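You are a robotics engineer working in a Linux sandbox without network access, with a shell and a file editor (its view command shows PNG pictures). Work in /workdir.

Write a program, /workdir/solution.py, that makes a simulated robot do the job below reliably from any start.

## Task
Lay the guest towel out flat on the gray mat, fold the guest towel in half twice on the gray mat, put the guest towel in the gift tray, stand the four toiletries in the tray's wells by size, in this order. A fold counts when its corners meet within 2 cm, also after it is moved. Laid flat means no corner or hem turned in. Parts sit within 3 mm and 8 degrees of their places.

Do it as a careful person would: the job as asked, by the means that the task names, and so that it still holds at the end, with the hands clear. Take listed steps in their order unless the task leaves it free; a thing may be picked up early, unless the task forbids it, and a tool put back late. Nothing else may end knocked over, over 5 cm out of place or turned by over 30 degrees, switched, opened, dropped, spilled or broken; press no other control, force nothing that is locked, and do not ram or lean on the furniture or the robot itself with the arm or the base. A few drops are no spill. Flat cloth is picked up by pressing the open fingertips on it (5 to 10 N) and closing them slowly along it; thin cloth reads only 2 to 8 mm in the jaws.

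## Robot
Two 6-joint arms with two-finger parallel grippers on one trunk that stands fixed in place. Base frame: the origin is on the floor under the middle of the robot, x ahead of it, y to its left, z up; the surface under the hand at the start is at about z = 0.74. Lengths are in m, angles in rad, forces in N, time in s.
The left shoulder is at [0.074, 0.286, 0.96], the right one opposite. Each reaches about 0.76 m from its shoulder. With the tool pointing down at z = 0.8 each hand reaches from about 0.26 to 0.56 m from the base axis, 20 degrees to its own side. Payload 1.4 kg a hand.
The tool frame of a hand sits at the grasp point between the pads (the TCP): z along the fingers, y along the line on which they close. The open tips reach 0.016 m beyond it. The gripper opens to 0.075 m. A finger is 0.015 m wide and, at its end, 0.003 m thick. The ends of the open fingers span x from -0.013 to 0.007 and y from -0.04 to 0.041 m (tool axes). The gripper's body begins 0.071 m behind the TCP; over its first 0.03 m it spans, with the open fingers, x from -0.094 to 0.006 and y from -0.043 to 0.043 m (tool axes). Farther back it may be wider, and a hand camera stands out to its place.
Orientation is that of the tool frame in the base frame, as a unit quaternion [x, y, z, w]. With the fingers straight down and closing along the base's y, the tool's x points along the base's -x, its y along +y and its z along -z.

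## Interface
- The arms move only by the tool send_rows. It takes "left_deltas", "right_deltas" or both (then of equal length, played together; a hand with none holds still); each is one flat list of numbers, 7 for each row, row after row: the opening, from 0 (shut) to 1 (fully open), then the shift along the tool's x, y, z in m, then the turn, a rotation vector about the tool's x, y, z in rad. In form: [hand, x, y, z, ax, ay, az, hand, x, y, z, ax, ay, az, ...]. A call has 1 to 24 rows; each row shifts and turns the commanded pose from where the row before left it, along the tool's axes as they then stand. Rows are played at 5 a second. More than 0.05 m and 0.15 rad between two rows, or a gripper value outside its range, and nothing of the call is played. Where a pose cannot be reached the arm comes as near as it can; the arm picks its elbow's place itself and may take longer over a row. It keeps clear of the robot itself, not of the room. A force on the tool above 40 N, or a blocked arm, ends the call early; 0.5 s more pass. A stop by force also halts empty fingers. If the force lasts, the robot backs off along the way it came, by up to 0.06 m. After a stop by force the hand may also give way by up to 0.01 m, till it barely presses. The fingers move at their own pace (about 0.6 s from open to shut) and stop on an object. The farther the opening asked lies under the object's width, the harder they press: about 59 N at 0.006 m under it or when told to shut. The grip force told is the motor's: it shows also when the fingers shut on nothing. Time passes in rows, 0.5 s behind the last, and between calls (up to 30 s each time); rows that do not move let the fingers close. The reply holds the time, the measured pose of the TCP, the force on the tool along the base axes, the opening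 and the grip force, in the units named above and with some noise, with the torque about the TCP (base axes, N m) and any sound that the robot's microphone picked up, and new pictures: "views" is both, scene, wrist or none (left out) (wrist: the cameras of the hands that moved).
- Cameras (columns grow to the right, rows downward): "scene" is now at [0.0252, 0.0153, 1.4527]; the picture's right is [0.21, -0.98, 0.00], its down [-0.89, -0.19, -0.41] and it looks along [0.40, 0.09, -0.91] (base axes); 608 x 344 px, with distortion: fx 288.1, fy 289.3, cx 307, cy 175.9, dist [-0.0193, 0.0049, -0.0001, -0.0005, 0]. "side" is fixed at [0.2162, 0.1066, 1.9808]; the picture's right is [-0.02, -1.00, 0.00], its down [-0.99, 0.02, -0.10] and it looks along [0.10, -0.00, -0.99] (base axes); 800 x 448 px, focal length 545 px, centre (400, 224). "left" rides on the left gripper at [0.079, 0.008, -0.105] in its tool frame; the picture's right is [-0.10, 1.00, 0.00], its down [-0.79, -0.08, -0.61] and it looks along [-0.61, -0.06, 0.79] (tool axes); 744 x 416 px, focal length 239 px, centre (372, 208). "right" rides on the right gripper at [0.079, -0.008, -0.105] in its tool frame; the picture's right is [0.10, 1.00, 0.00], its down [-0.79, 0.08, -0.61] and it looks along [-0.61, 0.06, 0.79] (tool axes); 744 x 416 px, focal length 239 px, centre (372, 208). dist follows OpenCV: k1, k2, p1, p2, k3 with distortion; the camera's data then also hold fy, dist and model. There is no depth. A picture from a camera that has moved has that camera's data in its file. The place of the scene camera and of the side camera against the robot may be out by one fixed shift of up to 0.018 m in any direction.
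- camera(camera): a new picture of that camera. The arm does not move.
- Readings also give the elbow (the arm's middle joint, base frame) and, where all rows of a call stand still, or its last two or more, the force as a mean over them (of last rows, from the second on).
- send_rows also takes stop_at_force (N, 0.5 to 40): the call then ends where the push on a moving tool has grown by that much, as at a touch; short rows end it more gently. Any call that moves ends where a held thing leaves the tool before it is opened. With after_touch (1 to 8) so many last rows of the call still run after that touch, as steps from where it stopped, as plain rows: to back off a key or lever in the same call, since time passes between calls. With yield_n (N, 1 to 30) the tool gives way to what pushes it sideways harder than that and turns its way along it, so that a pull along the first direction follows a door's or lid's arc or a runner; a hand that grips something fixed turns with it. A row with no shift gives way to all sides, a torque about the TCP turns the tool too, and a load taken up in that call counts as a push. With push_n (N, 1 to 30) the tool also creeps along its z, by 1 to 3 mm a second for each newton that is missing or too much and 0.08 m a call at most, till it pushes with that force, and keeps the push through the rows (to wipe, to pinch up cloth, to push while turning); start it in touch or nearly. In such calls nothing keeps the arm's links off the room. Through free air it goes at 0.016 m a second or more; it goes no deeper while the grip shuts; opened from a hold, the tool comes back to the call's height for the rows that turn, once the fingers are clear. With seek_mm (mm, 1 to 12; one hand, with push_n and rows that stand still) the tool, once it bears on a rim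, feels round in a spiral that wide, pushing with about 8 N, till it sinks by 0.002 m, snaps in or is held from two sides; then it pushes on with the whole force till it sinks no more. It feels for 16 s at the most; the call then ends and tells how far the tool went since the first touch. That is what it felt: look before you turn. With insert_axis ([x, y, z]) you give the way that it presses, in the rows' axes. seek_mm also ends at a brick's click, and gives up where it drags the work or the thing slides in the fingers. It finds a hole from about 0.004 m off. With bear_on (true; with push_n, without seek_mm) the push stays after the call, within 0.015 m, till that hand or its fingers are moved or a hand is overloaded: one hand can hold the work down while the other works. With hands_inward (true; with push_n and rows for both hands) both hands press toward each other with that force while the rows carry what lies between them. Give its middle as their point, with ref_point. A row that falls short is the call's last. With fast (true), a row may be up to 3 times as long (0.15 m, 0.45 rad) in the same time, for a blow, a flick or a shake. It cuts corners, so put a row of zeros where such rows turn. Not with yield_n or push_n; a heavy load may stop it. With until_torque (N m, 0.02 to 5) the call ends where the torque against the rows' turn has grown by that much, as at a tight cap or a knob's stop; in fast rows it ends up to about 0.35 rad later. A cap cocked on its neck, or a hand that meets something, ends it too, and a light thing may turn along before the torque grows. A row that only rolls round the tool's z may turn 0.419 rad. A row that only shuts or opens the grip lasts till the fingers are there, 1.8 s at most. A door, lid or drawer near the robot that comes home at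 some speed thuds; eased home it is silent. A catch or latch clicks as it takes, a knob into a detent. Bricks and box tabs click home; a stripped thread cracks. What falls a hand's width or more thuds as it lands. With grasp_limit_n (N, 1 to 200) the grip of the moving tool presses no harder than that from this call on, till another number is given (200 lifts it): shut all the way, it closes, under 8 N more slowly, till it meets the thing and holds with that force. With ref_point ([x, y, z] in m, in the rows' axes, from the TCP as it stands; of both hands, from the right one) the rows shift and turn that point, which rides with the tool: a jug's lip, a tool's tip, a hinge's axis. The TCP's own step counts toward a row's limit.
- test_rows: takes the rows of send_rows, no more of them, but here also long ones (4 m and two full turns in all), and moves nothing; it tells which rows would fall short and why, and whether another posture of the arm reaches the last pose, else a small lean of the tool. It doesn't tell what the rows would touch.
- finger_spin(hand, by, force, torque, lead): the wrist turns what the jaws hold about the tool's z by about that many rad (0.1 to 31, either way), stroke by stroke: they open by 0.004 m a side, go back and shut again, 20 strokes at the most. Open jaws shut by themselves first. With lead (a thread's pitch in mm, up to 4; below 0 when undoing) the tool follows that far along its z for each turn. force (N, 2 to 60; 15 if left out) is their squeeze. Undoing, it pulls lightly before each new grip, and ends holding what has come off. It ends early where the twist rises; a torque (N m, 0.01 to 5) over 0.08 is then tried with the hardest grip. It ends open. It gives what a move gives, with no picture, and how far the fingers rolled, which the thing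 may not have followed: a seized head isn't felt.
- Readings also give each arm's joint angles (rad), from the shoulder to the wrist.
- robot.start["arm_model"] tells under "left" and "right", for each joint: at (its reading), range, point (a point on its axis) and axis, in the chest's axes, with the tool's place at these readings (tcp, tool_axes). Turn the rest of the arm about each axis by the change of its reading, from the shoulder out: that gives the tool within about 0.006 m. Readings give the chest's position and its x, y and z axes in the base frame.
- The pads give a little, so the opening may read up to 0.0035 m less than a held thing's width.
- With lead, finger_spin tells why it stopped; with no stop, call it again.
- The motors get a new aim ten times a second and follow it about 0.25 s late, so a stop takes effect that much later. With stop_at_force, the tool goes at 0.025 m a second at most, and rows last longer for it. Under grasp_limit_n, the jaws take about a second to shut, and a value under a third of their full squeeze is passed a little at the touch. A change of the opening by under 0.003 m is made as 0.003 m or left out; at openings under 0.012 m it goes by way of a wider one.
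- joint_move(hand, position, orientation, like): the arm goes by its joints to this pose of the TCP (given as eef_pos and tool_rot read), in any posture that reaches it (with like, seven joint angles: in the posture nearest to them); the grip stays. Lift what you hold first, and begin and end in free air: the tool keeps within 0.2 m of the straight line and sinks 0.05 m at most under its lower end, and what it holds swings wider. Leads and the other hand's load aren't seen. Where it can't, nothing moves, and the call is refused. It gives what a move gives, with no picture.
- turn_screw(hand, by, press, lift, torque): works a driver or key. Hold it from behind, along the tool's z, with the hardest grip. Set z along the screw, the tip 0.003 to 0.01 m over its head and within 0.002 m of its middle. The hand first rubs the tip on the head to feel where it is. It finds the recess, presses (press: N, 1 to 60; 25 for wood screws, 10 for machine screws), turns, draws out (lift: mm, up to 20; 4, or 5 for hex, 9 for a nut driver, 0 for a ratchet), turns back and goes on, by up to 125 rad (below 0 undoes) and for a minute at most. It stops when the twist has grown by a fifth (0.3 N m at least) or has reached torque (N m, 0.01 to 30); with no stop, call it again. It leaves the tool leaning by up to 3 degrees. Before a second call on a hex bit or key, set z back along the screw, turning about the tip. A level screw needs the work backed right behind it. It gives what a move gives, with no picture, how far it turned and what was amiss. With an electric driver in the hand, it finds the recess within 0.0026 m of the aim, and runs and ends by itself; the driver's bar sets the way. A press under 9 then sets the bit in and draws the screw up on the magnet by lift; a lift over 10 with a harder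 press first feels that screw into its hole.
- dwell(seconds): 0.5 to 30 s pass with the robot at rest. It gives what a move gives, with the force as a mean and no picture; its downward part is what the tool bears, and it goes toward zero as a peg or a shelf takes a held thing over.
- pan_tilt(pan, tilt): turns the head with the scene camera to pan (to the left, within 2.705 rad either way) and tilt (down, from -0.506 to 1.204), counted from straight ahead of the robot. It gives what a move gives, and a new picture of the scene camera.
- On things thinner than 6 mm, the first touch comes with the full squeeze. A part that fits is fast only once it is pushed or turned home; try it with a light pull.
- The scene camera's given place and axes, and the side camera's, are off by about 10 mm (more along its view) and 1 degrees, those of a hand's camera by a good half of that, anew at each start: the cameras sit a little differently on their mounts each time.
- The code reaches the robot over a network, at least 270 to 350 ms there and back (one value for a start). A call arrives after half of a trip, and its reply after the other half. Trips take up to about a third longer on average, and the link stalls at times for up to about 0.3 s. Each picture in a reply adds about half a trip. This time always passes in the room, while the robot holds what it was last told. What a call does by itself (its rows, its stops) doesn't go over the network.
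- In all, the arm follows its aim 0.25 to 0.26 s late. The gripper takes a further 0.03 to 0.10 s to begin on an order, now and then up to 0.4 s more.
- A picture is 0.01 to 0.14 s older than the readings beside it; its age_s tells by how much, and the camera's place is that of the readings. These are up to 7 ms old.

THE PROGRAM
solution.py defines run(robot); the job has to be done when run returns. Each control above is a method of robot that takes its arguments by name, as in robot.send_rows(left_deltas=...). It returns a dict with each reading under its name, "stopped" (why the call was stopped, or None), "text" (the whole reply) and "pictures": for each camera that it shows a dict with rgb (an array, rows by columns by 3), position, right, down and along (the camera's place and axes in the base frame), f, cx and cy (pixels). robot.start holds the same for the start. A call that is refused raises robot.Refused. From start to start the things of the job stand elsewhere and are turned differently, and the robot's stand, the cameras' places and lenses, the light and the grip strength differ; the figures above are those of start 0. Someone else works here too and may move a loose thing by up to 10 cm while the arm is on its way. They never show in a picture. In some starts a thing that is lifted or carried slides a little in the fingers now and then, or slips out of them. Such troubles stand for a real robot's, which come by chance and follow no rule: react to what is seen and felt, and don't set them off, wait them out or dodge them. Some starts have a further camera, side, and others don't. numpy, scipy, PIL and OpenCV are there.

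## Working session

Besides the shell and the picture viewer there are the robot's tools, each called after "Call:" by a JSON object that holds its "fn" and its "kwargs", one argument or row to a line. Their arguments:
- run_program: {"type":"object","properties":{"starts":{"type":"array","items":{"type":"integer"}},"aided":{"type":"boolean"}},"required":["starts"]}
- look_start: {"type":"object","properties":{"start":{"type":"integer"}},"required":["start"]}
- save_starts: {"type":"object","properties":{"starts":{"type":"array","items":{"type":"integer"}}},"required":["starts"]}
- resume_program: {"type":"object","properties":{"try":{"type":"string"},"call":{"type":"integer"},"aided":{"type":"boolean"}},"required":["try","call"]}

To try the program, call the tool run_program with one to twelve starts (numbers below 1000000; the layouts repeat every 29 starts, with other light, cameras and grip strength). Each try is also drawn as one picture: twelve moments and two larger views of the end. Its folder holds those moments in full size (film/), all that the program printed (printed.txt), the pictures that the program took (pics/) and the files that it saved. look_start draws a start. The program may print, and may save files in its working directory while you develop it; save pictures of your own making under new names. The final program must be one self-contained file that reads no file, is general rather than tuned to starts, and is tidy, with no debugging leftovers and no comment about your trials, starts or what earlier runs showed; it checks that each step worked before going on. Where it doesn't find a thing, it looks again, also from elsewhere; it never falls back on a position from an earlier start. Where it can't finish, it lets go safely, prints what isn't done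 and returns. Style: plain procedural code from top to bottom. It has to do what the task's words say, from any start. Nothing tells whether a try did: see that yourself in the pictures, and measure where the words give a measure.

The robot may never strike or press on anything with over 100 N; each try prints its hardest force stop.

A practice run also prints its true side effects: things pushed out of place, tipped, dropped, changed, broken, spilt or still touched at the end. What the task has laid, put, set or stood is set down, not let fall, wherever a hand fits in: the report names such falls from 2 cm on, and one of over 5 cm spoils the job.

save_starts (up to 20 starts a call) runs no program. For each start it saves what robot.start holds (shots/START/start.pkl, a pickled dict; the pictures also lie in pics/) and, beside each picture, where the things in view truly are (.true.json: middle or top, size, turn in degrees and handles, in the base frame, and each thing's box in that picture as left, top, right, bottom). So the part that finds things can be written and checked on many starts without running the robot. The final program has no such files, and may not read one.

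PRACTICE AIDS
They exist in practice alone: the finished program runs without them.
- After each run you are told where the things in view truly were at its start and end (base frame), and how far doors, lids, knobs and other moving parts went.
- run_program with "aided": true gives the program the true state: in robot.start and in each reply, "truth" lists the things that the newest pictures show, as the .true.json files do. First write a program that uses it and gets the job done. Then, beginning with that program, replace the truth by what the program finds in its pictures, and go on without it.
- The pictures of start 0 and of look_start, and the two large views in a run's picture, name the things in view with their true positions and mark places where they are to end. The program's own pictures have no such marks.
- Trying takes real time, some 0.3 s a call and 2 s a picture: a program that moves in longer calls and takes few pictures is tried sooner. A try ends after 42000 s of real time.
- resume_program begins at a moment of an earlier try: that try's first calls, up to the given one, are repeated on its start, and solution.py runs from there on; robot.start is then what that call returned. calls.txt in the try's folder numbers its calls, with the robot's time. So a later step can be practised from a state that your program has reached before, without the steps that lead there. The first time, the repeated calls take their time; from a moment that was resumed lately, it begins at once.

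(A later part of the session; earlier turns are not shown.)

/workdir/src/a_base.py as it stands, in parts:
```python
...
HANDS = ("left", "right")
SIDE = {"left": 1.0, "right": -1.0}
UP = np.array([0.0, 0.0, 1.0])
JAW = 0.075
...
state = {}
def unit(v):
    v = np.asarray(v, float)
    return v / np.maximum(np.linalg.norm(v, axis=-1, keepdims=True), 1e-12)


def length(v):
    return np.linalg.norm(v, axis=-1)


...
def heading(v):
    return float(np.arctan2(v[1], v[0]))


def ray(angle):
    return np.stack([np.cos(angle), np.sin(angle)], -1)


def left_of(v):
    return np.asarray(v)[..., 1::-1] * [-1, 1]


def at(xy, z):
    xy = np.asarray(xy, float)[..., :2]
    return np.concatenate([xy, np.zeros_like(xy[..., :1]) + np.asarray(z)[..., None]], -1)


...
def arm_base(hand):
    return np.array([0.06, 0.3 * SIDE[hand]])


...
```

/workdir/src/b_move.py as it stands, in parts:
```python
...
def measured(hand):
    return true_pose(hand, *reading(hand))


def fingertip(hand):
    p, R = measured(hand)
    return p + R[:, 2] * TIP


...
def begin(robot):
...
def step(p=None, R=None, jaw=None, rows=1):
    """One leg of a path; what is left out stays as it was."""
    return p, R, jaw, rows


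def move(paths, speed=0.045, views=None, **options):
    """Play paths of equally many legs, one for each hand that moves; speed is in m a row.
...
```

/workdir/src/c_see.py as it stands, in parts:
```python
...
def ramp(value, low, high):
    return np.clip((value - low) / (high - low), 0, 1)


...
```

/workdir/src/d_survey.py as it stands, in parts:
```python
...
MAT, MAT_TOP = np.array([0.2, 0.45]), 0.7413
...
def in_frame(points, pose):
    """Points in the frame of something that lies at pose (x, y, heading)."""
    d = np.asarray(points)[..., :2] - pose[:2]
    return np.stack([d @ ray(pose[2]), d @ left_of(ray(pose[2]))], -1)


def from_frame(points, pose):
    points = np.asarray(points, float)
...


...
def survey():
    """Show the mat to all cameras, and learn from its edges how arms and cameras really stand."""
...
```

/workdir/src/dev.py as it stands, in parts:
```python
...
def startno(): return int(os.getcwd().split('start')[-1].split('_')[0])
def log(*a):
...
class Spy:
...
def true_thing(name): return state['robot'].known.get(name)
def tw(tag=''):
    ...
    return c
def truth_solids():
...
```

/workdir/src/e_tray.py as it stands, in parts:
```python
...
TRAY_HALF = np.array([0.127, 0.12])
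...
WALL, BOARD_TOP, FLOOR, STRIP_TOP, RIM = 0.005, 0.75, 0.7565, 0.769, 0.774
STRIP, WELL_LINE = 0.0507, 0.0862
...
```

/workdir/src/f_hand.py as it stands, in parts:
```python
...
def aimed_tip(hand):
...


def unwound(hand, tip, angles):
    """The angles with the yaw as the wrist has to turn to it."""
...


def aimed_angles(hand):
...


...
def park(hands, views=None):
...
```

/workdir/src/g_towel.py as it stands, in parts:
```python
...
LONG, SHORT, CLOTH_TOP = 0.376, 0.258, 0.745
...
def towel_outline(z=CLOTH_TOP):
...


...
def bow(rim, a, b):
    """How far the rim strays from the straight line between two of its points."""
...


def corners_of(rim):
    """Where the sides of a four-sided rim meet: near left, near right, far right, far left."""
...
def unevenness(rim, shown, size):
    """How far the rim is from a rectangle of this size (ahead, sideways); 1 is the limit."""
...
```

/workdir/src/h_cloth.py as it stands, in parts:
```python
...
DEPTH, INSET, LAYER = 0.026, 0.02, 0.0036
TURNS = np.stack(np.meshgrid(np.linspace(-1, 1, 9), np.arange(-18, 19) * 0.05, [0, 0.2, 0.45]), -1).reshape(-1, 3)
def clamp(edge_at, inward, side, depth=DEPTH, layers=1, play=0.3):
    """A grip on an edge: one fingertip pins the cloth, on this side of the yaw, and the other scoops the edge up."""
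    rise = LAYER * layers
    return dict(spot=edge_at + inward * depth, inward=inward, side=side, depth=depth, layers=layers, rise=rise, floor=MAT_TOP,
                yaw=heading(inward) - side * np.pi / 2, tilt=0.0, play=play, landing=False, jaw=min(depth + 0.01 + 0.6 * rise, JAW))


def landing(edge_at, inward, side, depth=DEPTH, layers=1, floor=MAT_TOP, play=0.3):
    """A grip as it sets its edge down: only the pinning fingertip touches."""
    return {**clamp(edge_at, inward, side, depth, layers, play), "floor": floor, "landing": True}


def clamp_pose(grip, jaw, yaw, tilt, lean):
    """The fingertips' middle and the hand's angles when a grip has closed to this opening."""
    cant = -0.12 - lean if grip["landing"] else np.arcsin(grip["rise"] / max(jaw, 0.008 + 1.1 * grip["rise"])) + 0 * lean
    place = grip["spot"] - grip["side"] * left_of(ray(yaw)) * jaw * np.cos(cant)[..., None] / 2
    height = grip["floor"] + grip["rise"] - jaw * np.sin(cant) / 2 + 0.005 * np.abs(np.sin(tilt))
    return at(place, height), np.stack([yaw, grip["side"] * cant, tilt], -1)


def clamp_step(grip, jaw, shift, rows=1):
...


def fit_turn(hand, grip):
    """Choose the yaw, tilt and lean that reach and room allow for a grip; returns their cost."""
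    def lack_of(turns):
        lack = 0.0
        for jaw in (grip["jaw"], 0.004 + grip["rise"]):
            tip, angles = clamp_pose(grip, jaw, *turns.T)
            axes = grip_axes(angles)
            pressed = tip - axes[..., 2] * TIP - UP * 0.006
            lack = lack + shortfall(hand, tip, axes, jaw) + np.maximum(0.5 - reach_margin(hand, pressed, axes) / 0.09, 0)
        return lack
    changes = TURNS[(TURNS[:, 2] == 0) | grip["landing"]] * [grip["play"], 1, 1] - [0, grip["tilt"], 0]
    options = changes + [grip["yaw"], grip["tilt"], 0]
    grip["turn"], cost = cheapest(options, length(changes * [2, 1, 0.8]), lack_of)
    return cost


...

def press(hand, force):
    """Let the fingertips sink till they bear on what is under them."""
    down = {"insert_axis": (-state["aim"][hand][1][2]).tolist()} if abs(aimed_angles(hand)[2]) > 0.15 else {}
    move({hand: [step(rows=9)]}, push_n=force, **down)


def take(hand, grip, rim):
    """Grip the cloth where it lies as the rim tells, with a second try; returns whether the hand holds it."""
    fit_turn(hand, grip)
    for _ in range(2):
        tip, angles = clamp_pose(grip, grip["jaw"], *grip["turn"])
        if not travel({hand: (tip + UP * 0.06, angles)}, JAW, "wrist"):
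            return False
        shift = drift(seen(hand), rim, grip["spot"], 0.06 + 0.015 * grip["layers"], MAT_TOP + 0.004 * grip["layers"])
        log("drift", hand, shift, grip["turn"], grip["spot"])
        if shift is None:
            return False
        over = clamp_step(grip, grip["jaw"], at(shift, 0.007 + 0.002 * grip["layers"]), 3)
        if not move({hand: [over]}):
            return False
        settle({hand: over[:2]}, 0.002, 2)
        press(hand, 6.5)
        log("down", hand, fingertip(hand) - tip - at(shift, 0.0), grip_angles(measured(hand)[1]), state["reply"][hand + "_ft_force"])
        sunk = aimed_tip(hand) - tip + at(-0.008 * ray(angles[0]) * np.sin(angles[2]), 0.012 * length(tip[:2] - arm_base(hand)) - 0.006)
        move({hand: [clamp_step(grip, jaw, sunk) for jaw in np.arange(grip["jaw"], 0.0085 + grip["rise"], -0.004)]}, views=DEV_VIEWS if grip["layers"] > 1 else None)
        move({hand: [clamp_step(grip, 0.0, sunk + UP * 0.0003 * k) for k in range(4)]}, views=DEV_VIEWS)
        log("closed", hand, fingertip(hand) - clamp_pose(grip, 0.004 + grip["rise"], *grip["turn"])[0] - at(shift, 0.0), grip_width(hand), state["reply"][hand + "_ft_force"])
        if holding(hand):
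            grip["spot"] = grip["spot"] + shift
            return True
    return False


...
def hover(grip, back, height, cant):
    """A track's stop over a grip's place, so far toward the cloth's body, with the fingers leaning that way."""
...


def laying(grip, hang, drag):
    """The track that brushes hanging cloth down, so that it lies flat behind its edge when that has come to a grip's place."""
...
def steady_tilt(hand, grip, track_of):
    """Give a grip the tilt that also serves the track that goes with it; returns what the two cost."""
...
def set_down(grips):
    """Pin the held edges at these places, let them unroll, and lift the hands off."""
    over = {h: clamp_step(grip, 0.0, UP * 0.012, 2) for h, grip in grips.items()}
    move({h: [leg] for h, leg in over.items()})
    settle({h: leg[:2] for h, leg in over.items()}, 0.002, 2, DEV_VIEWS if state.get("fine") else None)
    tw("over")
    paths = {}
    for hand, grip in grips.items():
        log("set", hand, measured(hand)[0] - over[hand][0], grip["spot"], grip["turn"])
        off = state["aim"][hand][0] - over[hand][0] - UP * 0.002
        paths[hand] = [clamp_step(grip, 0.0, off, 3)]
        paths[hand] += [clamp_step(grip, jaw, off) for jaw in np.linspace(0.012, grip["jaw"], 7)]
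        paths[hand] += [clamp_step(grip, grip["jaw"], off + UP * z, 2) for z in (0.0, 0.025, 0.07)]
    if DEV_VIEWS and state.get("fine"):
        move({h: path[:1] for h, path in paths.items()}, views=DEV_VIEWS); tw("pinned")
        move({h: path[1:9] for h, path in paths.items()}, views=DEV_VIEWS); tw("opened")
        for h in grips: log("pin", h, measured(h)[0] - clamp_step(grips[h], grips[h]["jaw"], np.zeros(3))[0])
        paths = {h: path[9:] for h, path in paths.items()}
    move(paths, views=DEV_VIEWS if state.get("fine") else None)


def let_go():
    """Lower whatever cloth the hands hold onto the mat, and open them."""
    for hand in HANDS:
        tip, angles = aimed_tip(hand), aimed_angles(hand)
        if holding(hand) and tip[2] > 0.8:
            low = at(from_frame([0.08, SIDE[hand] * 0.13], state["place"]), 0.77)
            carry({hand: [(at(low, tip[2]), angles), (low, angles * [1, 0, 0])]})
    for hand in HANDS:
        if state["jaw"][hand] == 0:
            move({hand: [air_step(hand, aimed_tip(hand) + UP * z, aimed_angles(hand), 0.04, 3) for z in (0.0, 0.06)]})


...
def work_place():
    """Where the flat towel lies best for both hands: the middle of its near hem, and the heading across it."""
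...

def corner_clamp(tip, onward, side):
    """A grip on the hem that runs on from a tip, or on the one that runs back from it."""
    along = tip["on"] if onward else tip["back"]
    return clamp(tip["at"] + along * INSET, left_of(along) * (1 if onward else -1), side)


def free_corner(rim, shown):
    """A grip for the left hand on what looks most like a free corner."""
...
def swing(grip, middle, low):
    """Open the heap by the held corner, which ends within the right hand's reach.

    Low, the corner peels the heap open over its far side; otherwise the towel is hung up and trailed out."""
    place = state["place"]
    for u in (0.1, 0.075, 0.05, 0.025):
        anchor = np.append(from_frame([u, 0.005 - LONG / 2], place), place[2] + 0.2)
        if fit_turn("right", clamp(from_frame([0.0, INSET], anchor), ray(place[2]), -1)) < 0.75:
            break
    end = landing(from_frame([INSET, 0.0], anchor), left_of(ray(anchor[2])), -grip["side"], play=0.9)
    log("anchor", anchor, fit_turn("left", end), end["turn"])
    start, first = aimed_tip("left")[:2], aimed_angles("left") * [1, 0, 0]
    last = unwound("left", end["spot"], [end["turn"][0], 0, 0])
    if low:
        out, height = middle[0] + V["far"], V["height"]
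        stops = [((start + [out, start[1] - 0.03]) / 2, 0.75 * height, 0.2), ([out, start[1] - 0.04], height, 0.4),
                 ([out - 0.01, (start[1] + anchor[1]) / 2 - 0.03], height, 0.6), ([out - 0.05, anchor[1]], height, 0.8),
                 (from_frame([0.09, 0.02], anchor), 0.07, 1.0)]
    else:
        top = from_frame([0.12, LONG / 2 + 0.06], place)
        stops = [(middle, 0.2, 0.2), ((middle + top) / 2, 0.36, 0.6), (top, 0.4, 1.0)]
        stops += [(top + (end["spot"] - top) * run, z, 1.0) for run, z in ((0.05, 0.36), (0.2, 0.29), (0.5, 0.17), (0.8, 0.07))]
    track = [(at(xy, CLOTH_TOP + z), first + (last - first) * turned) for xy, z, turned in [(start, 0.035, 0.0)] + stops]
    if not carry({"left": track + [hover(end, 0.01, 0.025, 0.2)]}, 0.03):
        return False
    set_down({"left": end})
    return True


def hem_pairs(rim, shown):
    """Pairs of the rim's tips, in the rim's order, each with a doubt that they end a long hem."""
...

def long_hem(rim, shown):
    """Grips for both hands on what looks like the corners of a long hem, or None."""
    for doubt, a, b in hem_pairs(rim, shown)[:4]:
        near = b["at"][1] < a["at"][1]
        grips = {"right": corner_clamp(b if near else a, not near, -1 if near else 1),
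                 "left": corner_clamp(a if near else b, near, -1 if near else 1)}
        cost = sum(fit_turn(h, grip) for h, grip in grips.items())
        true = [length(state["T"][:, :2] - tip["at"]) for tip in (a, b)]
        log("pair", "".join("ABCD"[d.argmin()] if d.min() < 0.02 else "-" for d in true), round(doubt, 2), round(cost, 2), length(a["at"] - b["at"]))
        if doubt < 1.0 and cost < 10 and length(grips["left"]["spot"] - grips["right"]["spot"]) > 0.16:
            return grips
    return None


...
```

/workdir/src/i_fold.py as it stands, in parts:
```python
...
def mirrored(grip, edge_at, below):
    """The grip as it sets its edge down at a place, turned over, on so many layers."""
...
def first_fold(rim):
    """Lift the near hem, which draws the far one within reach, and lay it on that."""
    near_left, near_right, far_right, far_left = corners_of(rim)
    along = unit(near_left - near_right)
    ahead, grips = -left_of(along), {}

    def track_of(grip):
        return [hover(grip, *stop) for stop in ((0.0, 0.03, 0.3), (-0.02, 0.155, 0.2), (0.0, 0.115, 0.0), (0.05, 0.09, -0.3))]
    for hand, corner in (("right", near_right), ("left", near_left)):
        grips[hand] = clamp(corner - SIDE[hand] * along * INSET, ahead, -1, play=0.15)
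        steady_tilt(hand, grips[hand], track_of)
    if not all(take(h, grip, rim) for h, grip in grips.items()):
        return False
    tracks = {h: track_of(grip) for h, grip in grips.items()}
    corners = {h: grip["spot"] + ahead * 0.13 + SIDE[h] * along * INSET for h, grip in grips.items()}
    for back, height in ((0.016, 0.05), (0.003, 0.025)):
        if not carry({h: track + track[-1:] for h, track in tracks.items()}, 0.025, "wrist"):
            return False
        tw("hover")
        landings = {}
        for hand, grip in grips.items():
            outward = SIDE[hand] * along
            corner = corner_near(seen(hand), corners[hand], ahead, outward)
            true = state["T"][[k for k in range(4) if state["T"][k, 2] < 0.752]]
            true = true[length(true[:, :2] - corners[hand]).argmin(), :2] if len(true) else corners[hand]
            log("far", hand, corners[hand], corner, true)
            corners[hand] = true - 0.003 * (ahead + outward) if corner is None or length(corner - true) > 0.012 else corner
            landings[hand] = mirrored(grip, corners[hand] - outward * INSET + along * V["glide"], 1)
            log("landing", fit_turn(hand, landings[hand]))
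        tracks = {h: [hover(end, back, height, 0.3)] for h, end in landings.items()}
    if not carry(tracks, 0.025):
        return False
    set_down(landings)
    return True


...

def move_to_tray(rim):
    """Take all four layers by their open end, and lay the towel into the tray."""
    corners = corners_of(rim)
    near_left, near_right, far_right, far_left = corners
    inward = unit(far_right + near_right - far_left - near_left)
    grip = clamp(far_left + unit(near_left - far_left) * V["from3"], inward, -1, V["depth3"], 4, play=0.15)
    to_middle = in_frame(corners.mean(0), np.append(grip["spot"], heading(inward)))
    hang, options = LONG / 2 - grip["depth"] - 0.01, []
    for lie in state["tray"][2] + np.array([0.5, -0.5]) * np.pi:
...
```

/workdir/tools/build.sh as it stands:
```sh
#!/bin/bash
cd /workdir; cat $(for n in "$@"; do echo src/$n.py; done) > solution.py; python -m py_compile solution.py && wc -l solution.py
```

View /workdir/tmp/m2.png

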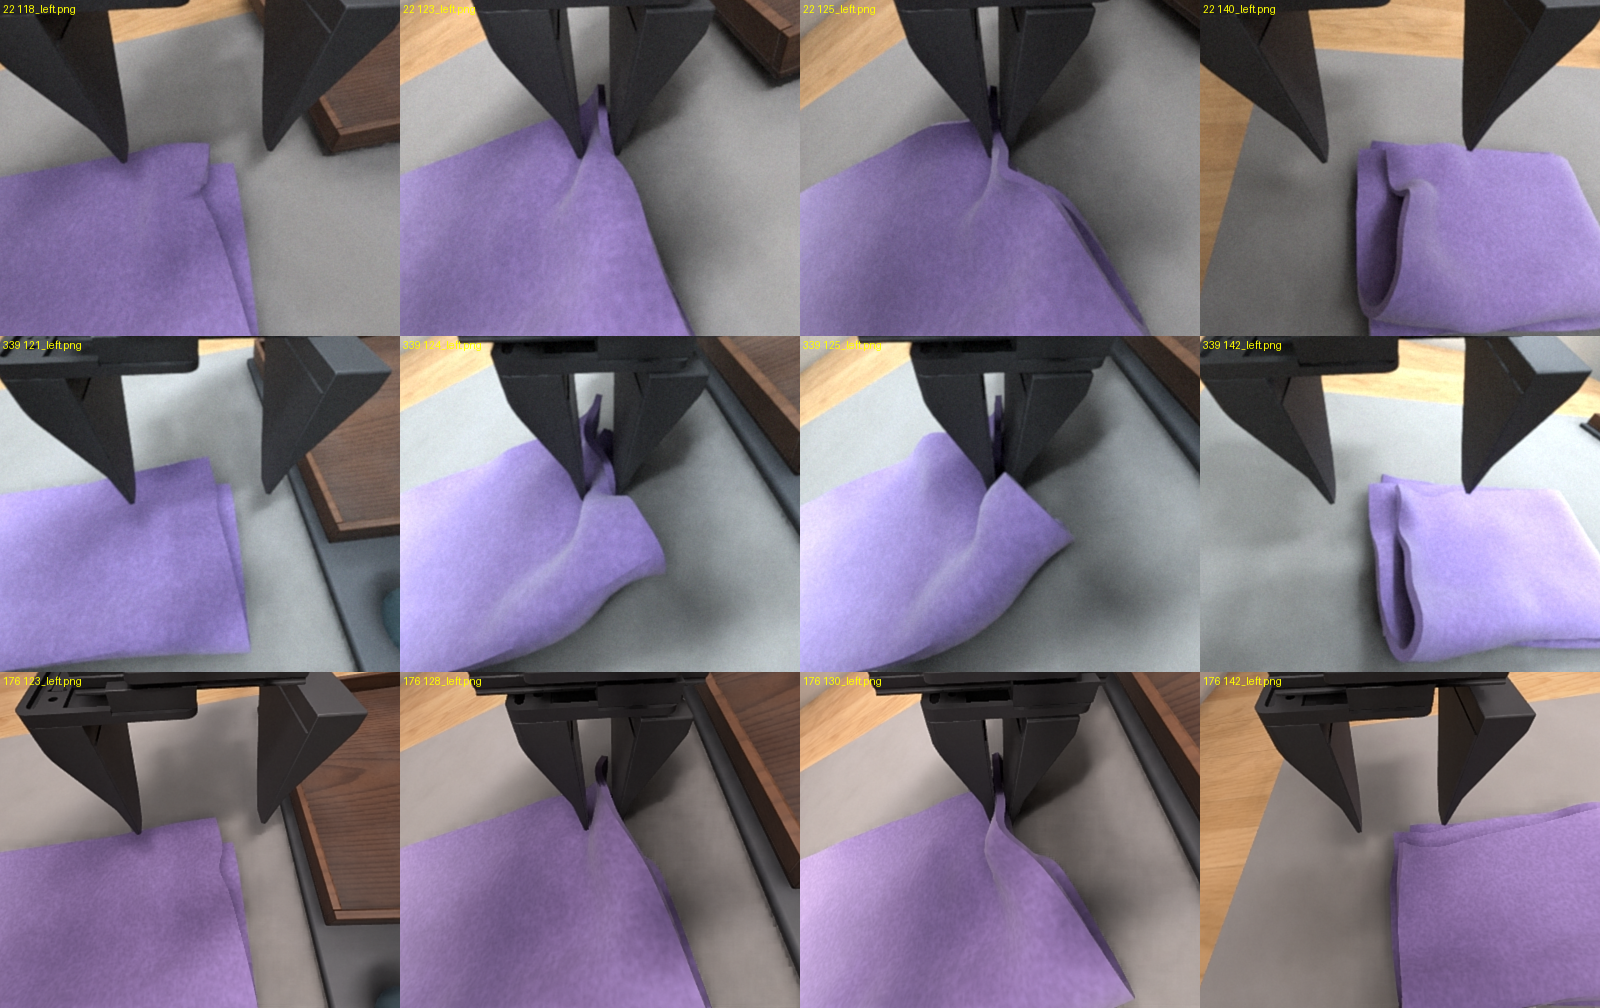

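```bash
cd /workdir; cp src/h_cloth.py src/old/h_cloth_018.py; cp src/i_fold.py src/old/i_fold_018.py; cp src/x7.py src/old/x7_018.py
python3 - <<'E'
import re
p='/workdir/src/h_cloth.py'; s=open(p).read()
def rep(a,b):
    global s
    assert s.count(a)==1,(s.count(a),a); s=s.replace(a,b)
rep('''play=play, landing=False, jaw=min(depth + 0.01 + 0.6 * rise, JAW))
''','''play=play, kind="clamp", jaw=min(depth + 0.01 + 0.6 * rise, JAW))
''')
rep('''"floor": floor, "landing": True}
''','''"floor": floor, "kind": "landing"}


def nip(spot, inward, side, jaw, layers, floor=MAT_TOP):
    """A grip from above: both fingertips draw the cloth up into a ridge."""
    return {**clamp(spot, inward, side, 0.0, layers, 0.1), "floor": floor, "kind": "nip", "jaw": jaw}
''')
rep('''    cant = -0.12 - lean if grip["landing"] else np.arcsin(grip["rise"] / max(jaw, 0.008 + 1.1 * grip["rise"])) + 0 * lean
''','''    jaw *= grip["kind"] != "nip"
    cant = {"landing": -0.12, "nip": 0.0, "clamp": np.arcsin(grip["rise"] / max(jaw, 0.008 + 1.1 * grip["rise"]))}[grip["kind"]] - lean
''')
rep('''(TURNS[:, 2] == 0) | grip["landing"]]''','''(TURNS[:, 2] == 0) | (grip["kind"] == "landing")]''')
rep('''grip["spot"], 0.06 + 0.015 * grip["layers"], MAT_TOP''','''grip["spot"], 0.22 if grip["kind"] == "nip" else 0.06 + 0.015 * grip["layers"], MAT_TOP''')
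rep('''        press(hand, 6.5)
''','''        press(hand, 8.0 if grip["kind"] == "nip" else 6.5)
''')
a=s.index('        sunk = aimed_tip(hand)'); b=s.index('        log("closed"')
s=s[:a]+'''        if grip["kind"] == "nip":
            press(hand, 8.0, 0.0)
        else:
            sunk = aimed_tip(hand) - tip + at(-0.008 * ray(angles[0]) * np.sin(angles[2]), 0.001 - 0.002 * ramp(length(tip[:2] - arm_base(hand)), 0.22, 0.32))
            move({hand: [clamp_step(grip, jaw, sunk) for jaw in np.arange(grip["jaw"], 0.0085 + grip["rise"], -0.004)]})
            move({hand: [clamp_step(grip, 0.0, sunk + UP * 0.0003 * k) for k in range(4)]}, views=DEV_VIEWS)
'''+s[b:]
rep('''def press(hand, force):
    """Let the fingertips sink till they bear on what is under them."""''','''def press(hand, force, jaw=None):
    """Let the fingertips sink till they bear on what is under them, and open or close them along it."""''')
rep('''move({hand: [step(rows=9)]}, push_n=force, **down)''','''move({hand: [step(jaw=jaw, rows=9)]}, push_n=force, views=DEV_VIEWS if jaw is not None else None, **down)''')
a=s.index('    paths = {}\n    for hand, grip in grips.items():\n        log("set"'); b=s.index('def let_go')
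s=s[:a]+'''    paths = {}
    for hand, grip in grips.items():
        log("set", hand, measured(hand)[0] - over[hand][0], grip["spot"], grip["turn"])
        off = state["aim"][hand][0] - over[hand][0] - UP * 0.002
        paths[hand] = [clamp_step(grip, 0.0, off, 3)]
        paths[hand] += [clamp_step(grip, jaw, off) for jaw in np.linspace(0.008 + grip["rise"], grip["jaw"], 8)]
        paths[hand] += [clamp_step(grip, grip["jaw"], off + UP * z, 2) for z in (0.0, 0.025, 0.07)]
    if DEV_VIEWS and state.get("fine"):
        move({h: path[:1] for h, path in paths.items()}, views=DEV_VIEWS); tw("pinned")
        if grip["kind"] == "nip":
            press(hand, 6.5); press(hand, 6.5, grip["jaw"]); tw("opened")
        else:
            move({h: path[1:10] for h, path in paths.items()}, views=DEV_VIEWS); tw("opened")
        paths = {h: path[10:] for h, path in paths.items()}
    move(paths, views=DEV_VIEWS if state.get("fine") else None)


'''+s[b:]
rep('''def corner_clamp(tip, onward, side):''','''def corner_clamp(tip, onward, side, inset=INSET):''')
rep('''    return clamp(tip["at"] + along * INSET, left_of(along) * (1 if onward else -1), side)''',
'''    return {**clamp(tip["at"] + along * inset, left_of(along) * (1 if onward else -1), side, play=0.45), "inset": inset}''')
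a=s.index('        out, height = middle[0]'); b=s.index('        stops += [(top + (end')
s=s[:a]+'''        out, over = middle[0] + 0.09, min(anchor[1], middle[1] - 0.3)
        stops = [((start + [out, start[1] - 0.03]) / 2, 0.075, 0.2), ([out, start[1] - 0.04], 0.1, 0.4),
                 ([out - 0.01, (start[1] + over) / 2 - 0.03], 0.1, 0.6), ([out - 0.04, over], 0.1, 0.8),
                 (from_frame([0.07, 0.01], anchor), 0.07, 1.0)]
    else:
        top = from_frame([0.12, LONG / 2 + 0.06], place)
        stops = [(middle, 0.2, 0.2), ((middle + top) / 2, 0.33, 0.6), (top, 0.35, 1.0)]
'''+s[b:]
rep('((0.05, 0.36), (0.2, 0.29)','((0.05, 0.33), (0.2, 0.28)')
a=s.index('def long_hem'); 
s=s[:a]+'''def long_hem(rim, shown, far_doubt):
    """Grips for both hands on what looks like the corners of a long hem, or None."""
    pairs = [(doubt + far_doubt * (b["at"][1] > a["at"][1]), a, b) for doubt, a, b in hem_pairs(rim, shown)]
    for doubt, a, b in sorted(pairs, key=lambda pair: pair[0])[:4]:
        near = b["at"][1] < a["at"][1]
        clean = bow(rim, a["at"], b["at"]) < 0.025 and length(a["at"] - b["at"]) > LONG - 0.04
        grips = {}
        for hand, tip in (("right", b if near else a), ("left", a if near else b)):
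            inset = V["wide"] if clean and (tip["angle"] < 1.62 or hand == "right") else INSET
            grips[hand] = corner_clamp(tip, tip is a, -1 if near else 1, inset)
        cost = sum(fit_turn(h, grip) for h, grip in grips.items())
        true = [length(state["T"][:, :2] - tip["at"]) for tip in (a, b)]
        log("pair", "".join("ABCD"[d.argmin()] if d.min() < 0.02 else "-" for d in true), round(doubt, 2), round(cost, 2), length(a["at"] - b["at"]), [g["inset"] for g in grips.values()], a["angle"], b["angle"])
        if doubt < 1.5 and cost < 10 and length(grips["left"]["spot"] - grips["right"]["spot"]) > 0.16:
            return grips
    return None


def spread(held):
    """With a long hem in both hands: hang the towel, and lay it down toward the robot."""
    place, hang, lifts = state["place"], SHORT - DEPTH, {}
    sideways = {h: SIDE[h] * (LONG / 2 - grip["inset"] - 0.001) for h, grip in held.items()}
    for hand, grip in held.items():
        start, first = aimed_tip(hand), aimed_angles(hand) * [1, 0, 1]
        top, wish = from_frame([0.1, sideways[hand] - SIDE[hand] * 0.004], place), np.array([place[2] + np.pi / 2, 0, first[2]])
        lifts[hand] = [(at(start[:2] + (top - start[:2]) * run - grip["inward"] * back, MAT_TOP + z), first + (wish - first) * run)
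                       for run, back, z in ((0.0, 0.01, 0.025), (0.4, 0.035, 0.07), (0.8, 0.02, 0.18), (1, 0.0, 0.29))]
    if not carry(lifts, 0.035, DEV_SCENE):
        return False
    tw("hung1")
    lacking = sideways["left"] - sideways["right"] - length(fingertip("left") - fingertip("right"))
    sideways["left"] -= lacking * (lacking > 0.016)
    grips = {h: landing(from_frame([0.0, sideways[h]], place), ray(place[2]), -1) for h in HANDS}
    for drag in (0.05, 0.035, 0.02, 0.005):
        costs = [steady_tilt(h, grip, lambda grip: laying(grip, hang, drag)) for h, grip in grips.items()]
        if max(costs) < 10:
            break
    log("spread", lacking, drag, costs, [g["turn"] for g in grips.values()])
    tracks = {h: laying(grip, hang, drag) for h, grip in grips.items()}
    if not carry({h: [((aimed_tip(h) + top) / 2, wish), (top, wish)] for h, ((top, wish), *_) in tracks.items()}, 0.035):
        return False
    move({h: [step(rows=3)] for h in HANDS})
    if not carry(tracks, 0.028):
        return False
    set_down(grips)
    return True
'''
open(p,'w').write(s)

p='/workdir/src/i_fold.py'; s=open(p).read()
rep('''((0.0, 0.03, 0.3), (-0.02, 0.155, 0.2), (0.0, 0.115, 0.0), (0.05, 0.09, -0.3))]''','''((0.0, 0.03, 0.3), (-0.035, 0.14, 0.2), (-0.02, 0.1, 0.0), (0.015, 0.075, -0.3))]''')
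rep('''along * INSET, ahead, -1, play=0.15)''','''along * INSET, ahead, -1, V["depth1"], play=0.15)''')
rep('''grip["spot"] + ahead * 0.13 + SIDE''','''grip["spot"] + ahead * 0.11 + SIDE''')
rep('''            landings[hand] = mirrored(grip, corners[hand] - outward * INSET + along * V["glide"], 1)''','''            landings[hand] = mirrored(grip, corners[hand] - outward * (INSET - 0.003) + along * V["glide"] - ahead * (0.05 - grip["depth"]), 1)''')
a=s.index('def move_to_tray')
s=s[:a]+'''def middle_fold(rim):
    """Lift the strip by its middle, so that both halves hang together, and lay them down."""
    corners = corners_of(rim)
    near_left, near_right, far_right, far_left = corners
    along = unit(far_left + near_left - far_right - near_right)
    grip = nip((far_left + far_right) / 2 + left_of(along) * V["from2"], along, 1, 0.06, 2)
    if not take("left", grip, rim):
        return False
    hang = LONG / 2 - 0.028
    end = landing(grip["spot"] - along * 0.11 + left_of(along) * 0.02, along, 1, 0.035, 4)
    log("fold2", steady_tilt("left", end, lambda grip: laying(grip, hang, 0.04)))
    if not carry({"left": [hover(grip, 0.0, z, 0.0) for z in (0.1, 0.21, 0.21)]}, 0.03, DEV_BOTH):
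        return False
    tw("lifted2")
    track = laying(end, hang, 0.04)
    if not carry({"left": track[:1] * 4}, 0.03) or not carry({"left": track}, 0.022):
        return False
    set_down({"left": end})
    return True


def move_to_tray(rim, how, tray=True):
    """Take all four layers by their open end, and lay the towel into the tray."""
    corners = corners_of(rim)
    near_left, near_right, far_right, far_left = corners
    inward = unit(far_right + near_right - far_left - near_left)
    edge_at = far_left + unit(near_left - far_left) * V["from3"]
    grip = nip(edge_at + inward * 0.05, inward, -1, JAW, 4) if how == "nip" else clamp(edge_at, inward, -1, 0.058, 4, play=0.15)
    if how == "crease":
        inward = -inward
        grip = clamp((far_right + near_right) / 2, inward, 1, 0.055, 4, play=0.15)
    side = grip["side"]
    to_middle = in_frame(corners.mean(0), np.append(grip["spot"], heading(inward)))
    hang, options = LONG / 2 - 0.06, []
    for lie in state["tray"][2] + np.array([0.5, -0.5]) * np.pi if tray else [heading(inward)]:
        middle = from_frame([(STRIP - TRAY_HALF[0] + WALL) / 2, 0.0], state["tray"]) if tray else corners.mean(0)
        spot, floor = from_frame(-to_middle + [0.005, 0], np.append(middle, lie)), FLOOR if tray else MAT_TOP
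        end = nip(spot, ray(lie), side, JAW, 4, floor) if how == "nip" else landing(spot - ray(lie) * grip["depth"], ray(lie), side, grip["depth"], 4, floor, 0.1)
        options.append((steady_tilt("left", end, lambda grip: laying(grip, hang, 0.01)), end))
    log("into", how, [(round(c, 2), l["turn"], l["spot"]) for c, l in options])
    end = min(options, key=lambda option: option[0])[1]
    if not take("left", grip, rim):
        return False
    lean = 0.3 if how == "nip" else 0.6
    lift = [hover(grip, *stop) for stop in ((0.005, 0.04, lean), (0.04, 0.1, 0.7 * lean), (0.09, 0.16, 0.2), (0.11, 0.22, 0.0))]
    if not carry({"left": lift}, 0.03, DEV_BOTH):
        return False
    tw("lifted4")
    track = laying(end, hang, 0.01)
    start, first, (top, wish) = aimed_tip("left"), aimed_angles("left"), track[0]
    last = unwound("left", top, wish)
    if tray and not carry({"left": [(start + (at(top, 0.98) - start) * t, first + (last - first) * t) for t in (0.25, 0.5, 0.75, 1)]}, 0.04):
        return False
    if not carry({"left": track[:1] * 4}, 0.03) or not carry({"left": track}, 0.022):
        return False
    set_down({"left": end})
    return True
'''
open(p,'w').write(s)
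E
cat > src/x7.py <<'E'

DEV_VIEWS,DEV_SCENE,DEV_BOTH='wrist','scene','both'
def run(robot):
    global V
    n=startno(); robot=Spy(robot); begin(robot); v=n//29%12
    middle=v%3>0
    V=dict(wide=0.045,depth1=(0.043,0.05)[v%2],glide=0.0 if middle else 0.012,from2=(0.05,0.06,0.045)[v%3],from3=0.05,depth2=0.052,high2=0.06,cant=0.6,short2=0.0,
           carry=[('clamp','nip'),('nip','clamp'),('crease','clamp'),('nip','crease')][v%4]); log(V)
    ok=survey(); log('survey',ok,state.get('mat'),state.get('caltray'),true_thing('gift tray'))
    truth_solids()
    state['place']=work_place(); log('place',state['place'])
    flat=False; spreads=0; swings=0
    for attempt in range(7):
        park(HANDS); rim,shown=towel_outline(); tw(f'look{attempt}')
        uneven=unevenness(rim,shown,np.array([SHORT,LONG])); log('uneven',uneven); opened=true_thing('guest towel')['lies_open']
        if uneven.max()<1 or (opened>0.985 and spreads>1): flat=True; break
        if state['reply']['time_s']>190: break
        grips=long_hem(rim,shown,1.2 if attempt==1 else 0.5) if attempt and spreads<3 else None
        if grips:
            if not(all(take(h,g,rim) for h,g in grips.items()) and spread(grips)): log('MISS'); let_go()
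            spreads+=1
        else:
            grip=free_corner(rim,shown); spreads=0; swings+=1
            if not(grip and take('left',grip,rim) and swing(grip,rim.mean(0),swings==1)): log('MISS'); let_go()
    if not flat: return
    log('FLAT'); state['fine']=True
    if not first_fold(rim): return log('MISS')
    park(HANDS); rim,shown=towel_outline(0.749); c=tw('fold1'); log('uneven',unevenness(rim,shown,np.array([SHORT/2,LONG])),corners_of(rim))
    if state['reply']['time_s']>270: return
    if not (middle_fold if middle else second_fold)(rim): return log('MISS')
    park(HANDS); rim,shown=towel_outline(0.757); c=tw('fold2'); log('uneven',unevenness(rim,shown,np.array([SHORT/2,LONG/2])),corners_of(rim))
    for k,how in enumerate(V['carry']):
        last=k==1 or state['reply']['time_s']>235
        if state['reply']['time_s']>275 or np.ptp(c[:,:2],axis=0).max()>0.06 and 'fake' not in os.getcwd(): return
        if not move_to_tray(rim,how,last): return log('MISS')
        park(HANDS); rim,shown=towel_outline(0.757); c=tw('moved'); log('tray',in_frame(state['T'],state['tray']))
        if last: return
E
tools/build.sh a_base b_move c_see d_survey e_tray f_hand g_towel h_cloth i_fold dev x7; PAT='pair|MISS|FLAT|into|fold2' python3 tools/fake.py 2 41 70 99
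```

```text
1491 solution.py
  call 93 left margin 0.135 room -0.004 [ 0.491 -0.022  0.76 ] [ 0.6  1.3  0.7  1.   1.3 -1. ]
2 ok sim 224 calls 95 real 7
[37] pair BC -0.7 0.2 0.3300000000000003 [0.02, 0.02] 1.6373644905707203 1.2036224929766774
[79] FLAT
[122] fold2 0.0
[154] into clamp [(np.float64(0.0), array([-0.009,  0.   ,  0.   ]), array([0.356 , 0.4454]))]
[187] into nip [(np.float64(0.32), array([ 1.4684, -0.25  ,  0.    ]), array([0.419 , 0.0173])), (np.float64(0.31), array([4.66, 0.3 , 0.  ]), array([ 0.4907, -0.0161]))]
41 ok sim 222 calls 92 real 6
[36] pair BC -0.7 0.3 0.330006060550409 [0.02, 0.02] 1.7126933813990606 1.1434231216511392
[79] FLAT
[132] fold2 0.0
[153] into nip [(np.float64(0.0), array([-0.0017,  0.    ,  0.    ]), array([0.3567, 0.4838]))]
[186] into clamp [(np.float64(0.85), array([ 1.593, -0.45 ,  0.45 ]), array([0.3659, 0.0517])), (np.float64(0.04), array([-1.4486,  0.    ,  0.    ]), array([0.4274, 0.0271]))]
70 ok sim 222 calls 92 real 7
[36] pair BC -0.7 0.3 0.330006060550409 [0.02, 0.02] 1.7126933813990606 1.1434231216511392
[79] FLAT
[131] fold2 0.0
[152] into crease [(np.float64(0.0), array([-0.0017,  0.    ,  0.    ]), array([0.3406, 0.4149]))]
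[185] into clamp [(np.float64(0.85), array([ 1.593, -0.45 ,  0.45 ]), array([0.3659, 0.0517])), (np.float64(0.04), array([-1.4486,  0.    ,  0.    ]), array([0.4274, 0.0271]))]
  call 49 right margin -0.007 room 0.024 [0.386 0.199 0.835] [ 1.   1.4  0.2  1.1  1.4 -0.6]
99 ok sim 224 calls 95 real 8
[36] pair BC -0.7 0.3 0.330006060550409 [0.02, 0.02] 1.7126933813990606 1.1434231216511392
[79] FLAT
[122] fold2 0.0
[154] into nip [(np.float64(0.0), array([-0.0017,  0.    ,  0.    ]), array([0.3567, 0.4838]))]
[187] into crease [(np.float64(0.14), array([-1.4486,  0.1   ,  0.    ]), array([0.3649, 0.0355])), (np.float64(0.48), array([-4.6902, -0.55  ,  0.    ]), array([0.4284, 0.0433]))]
```

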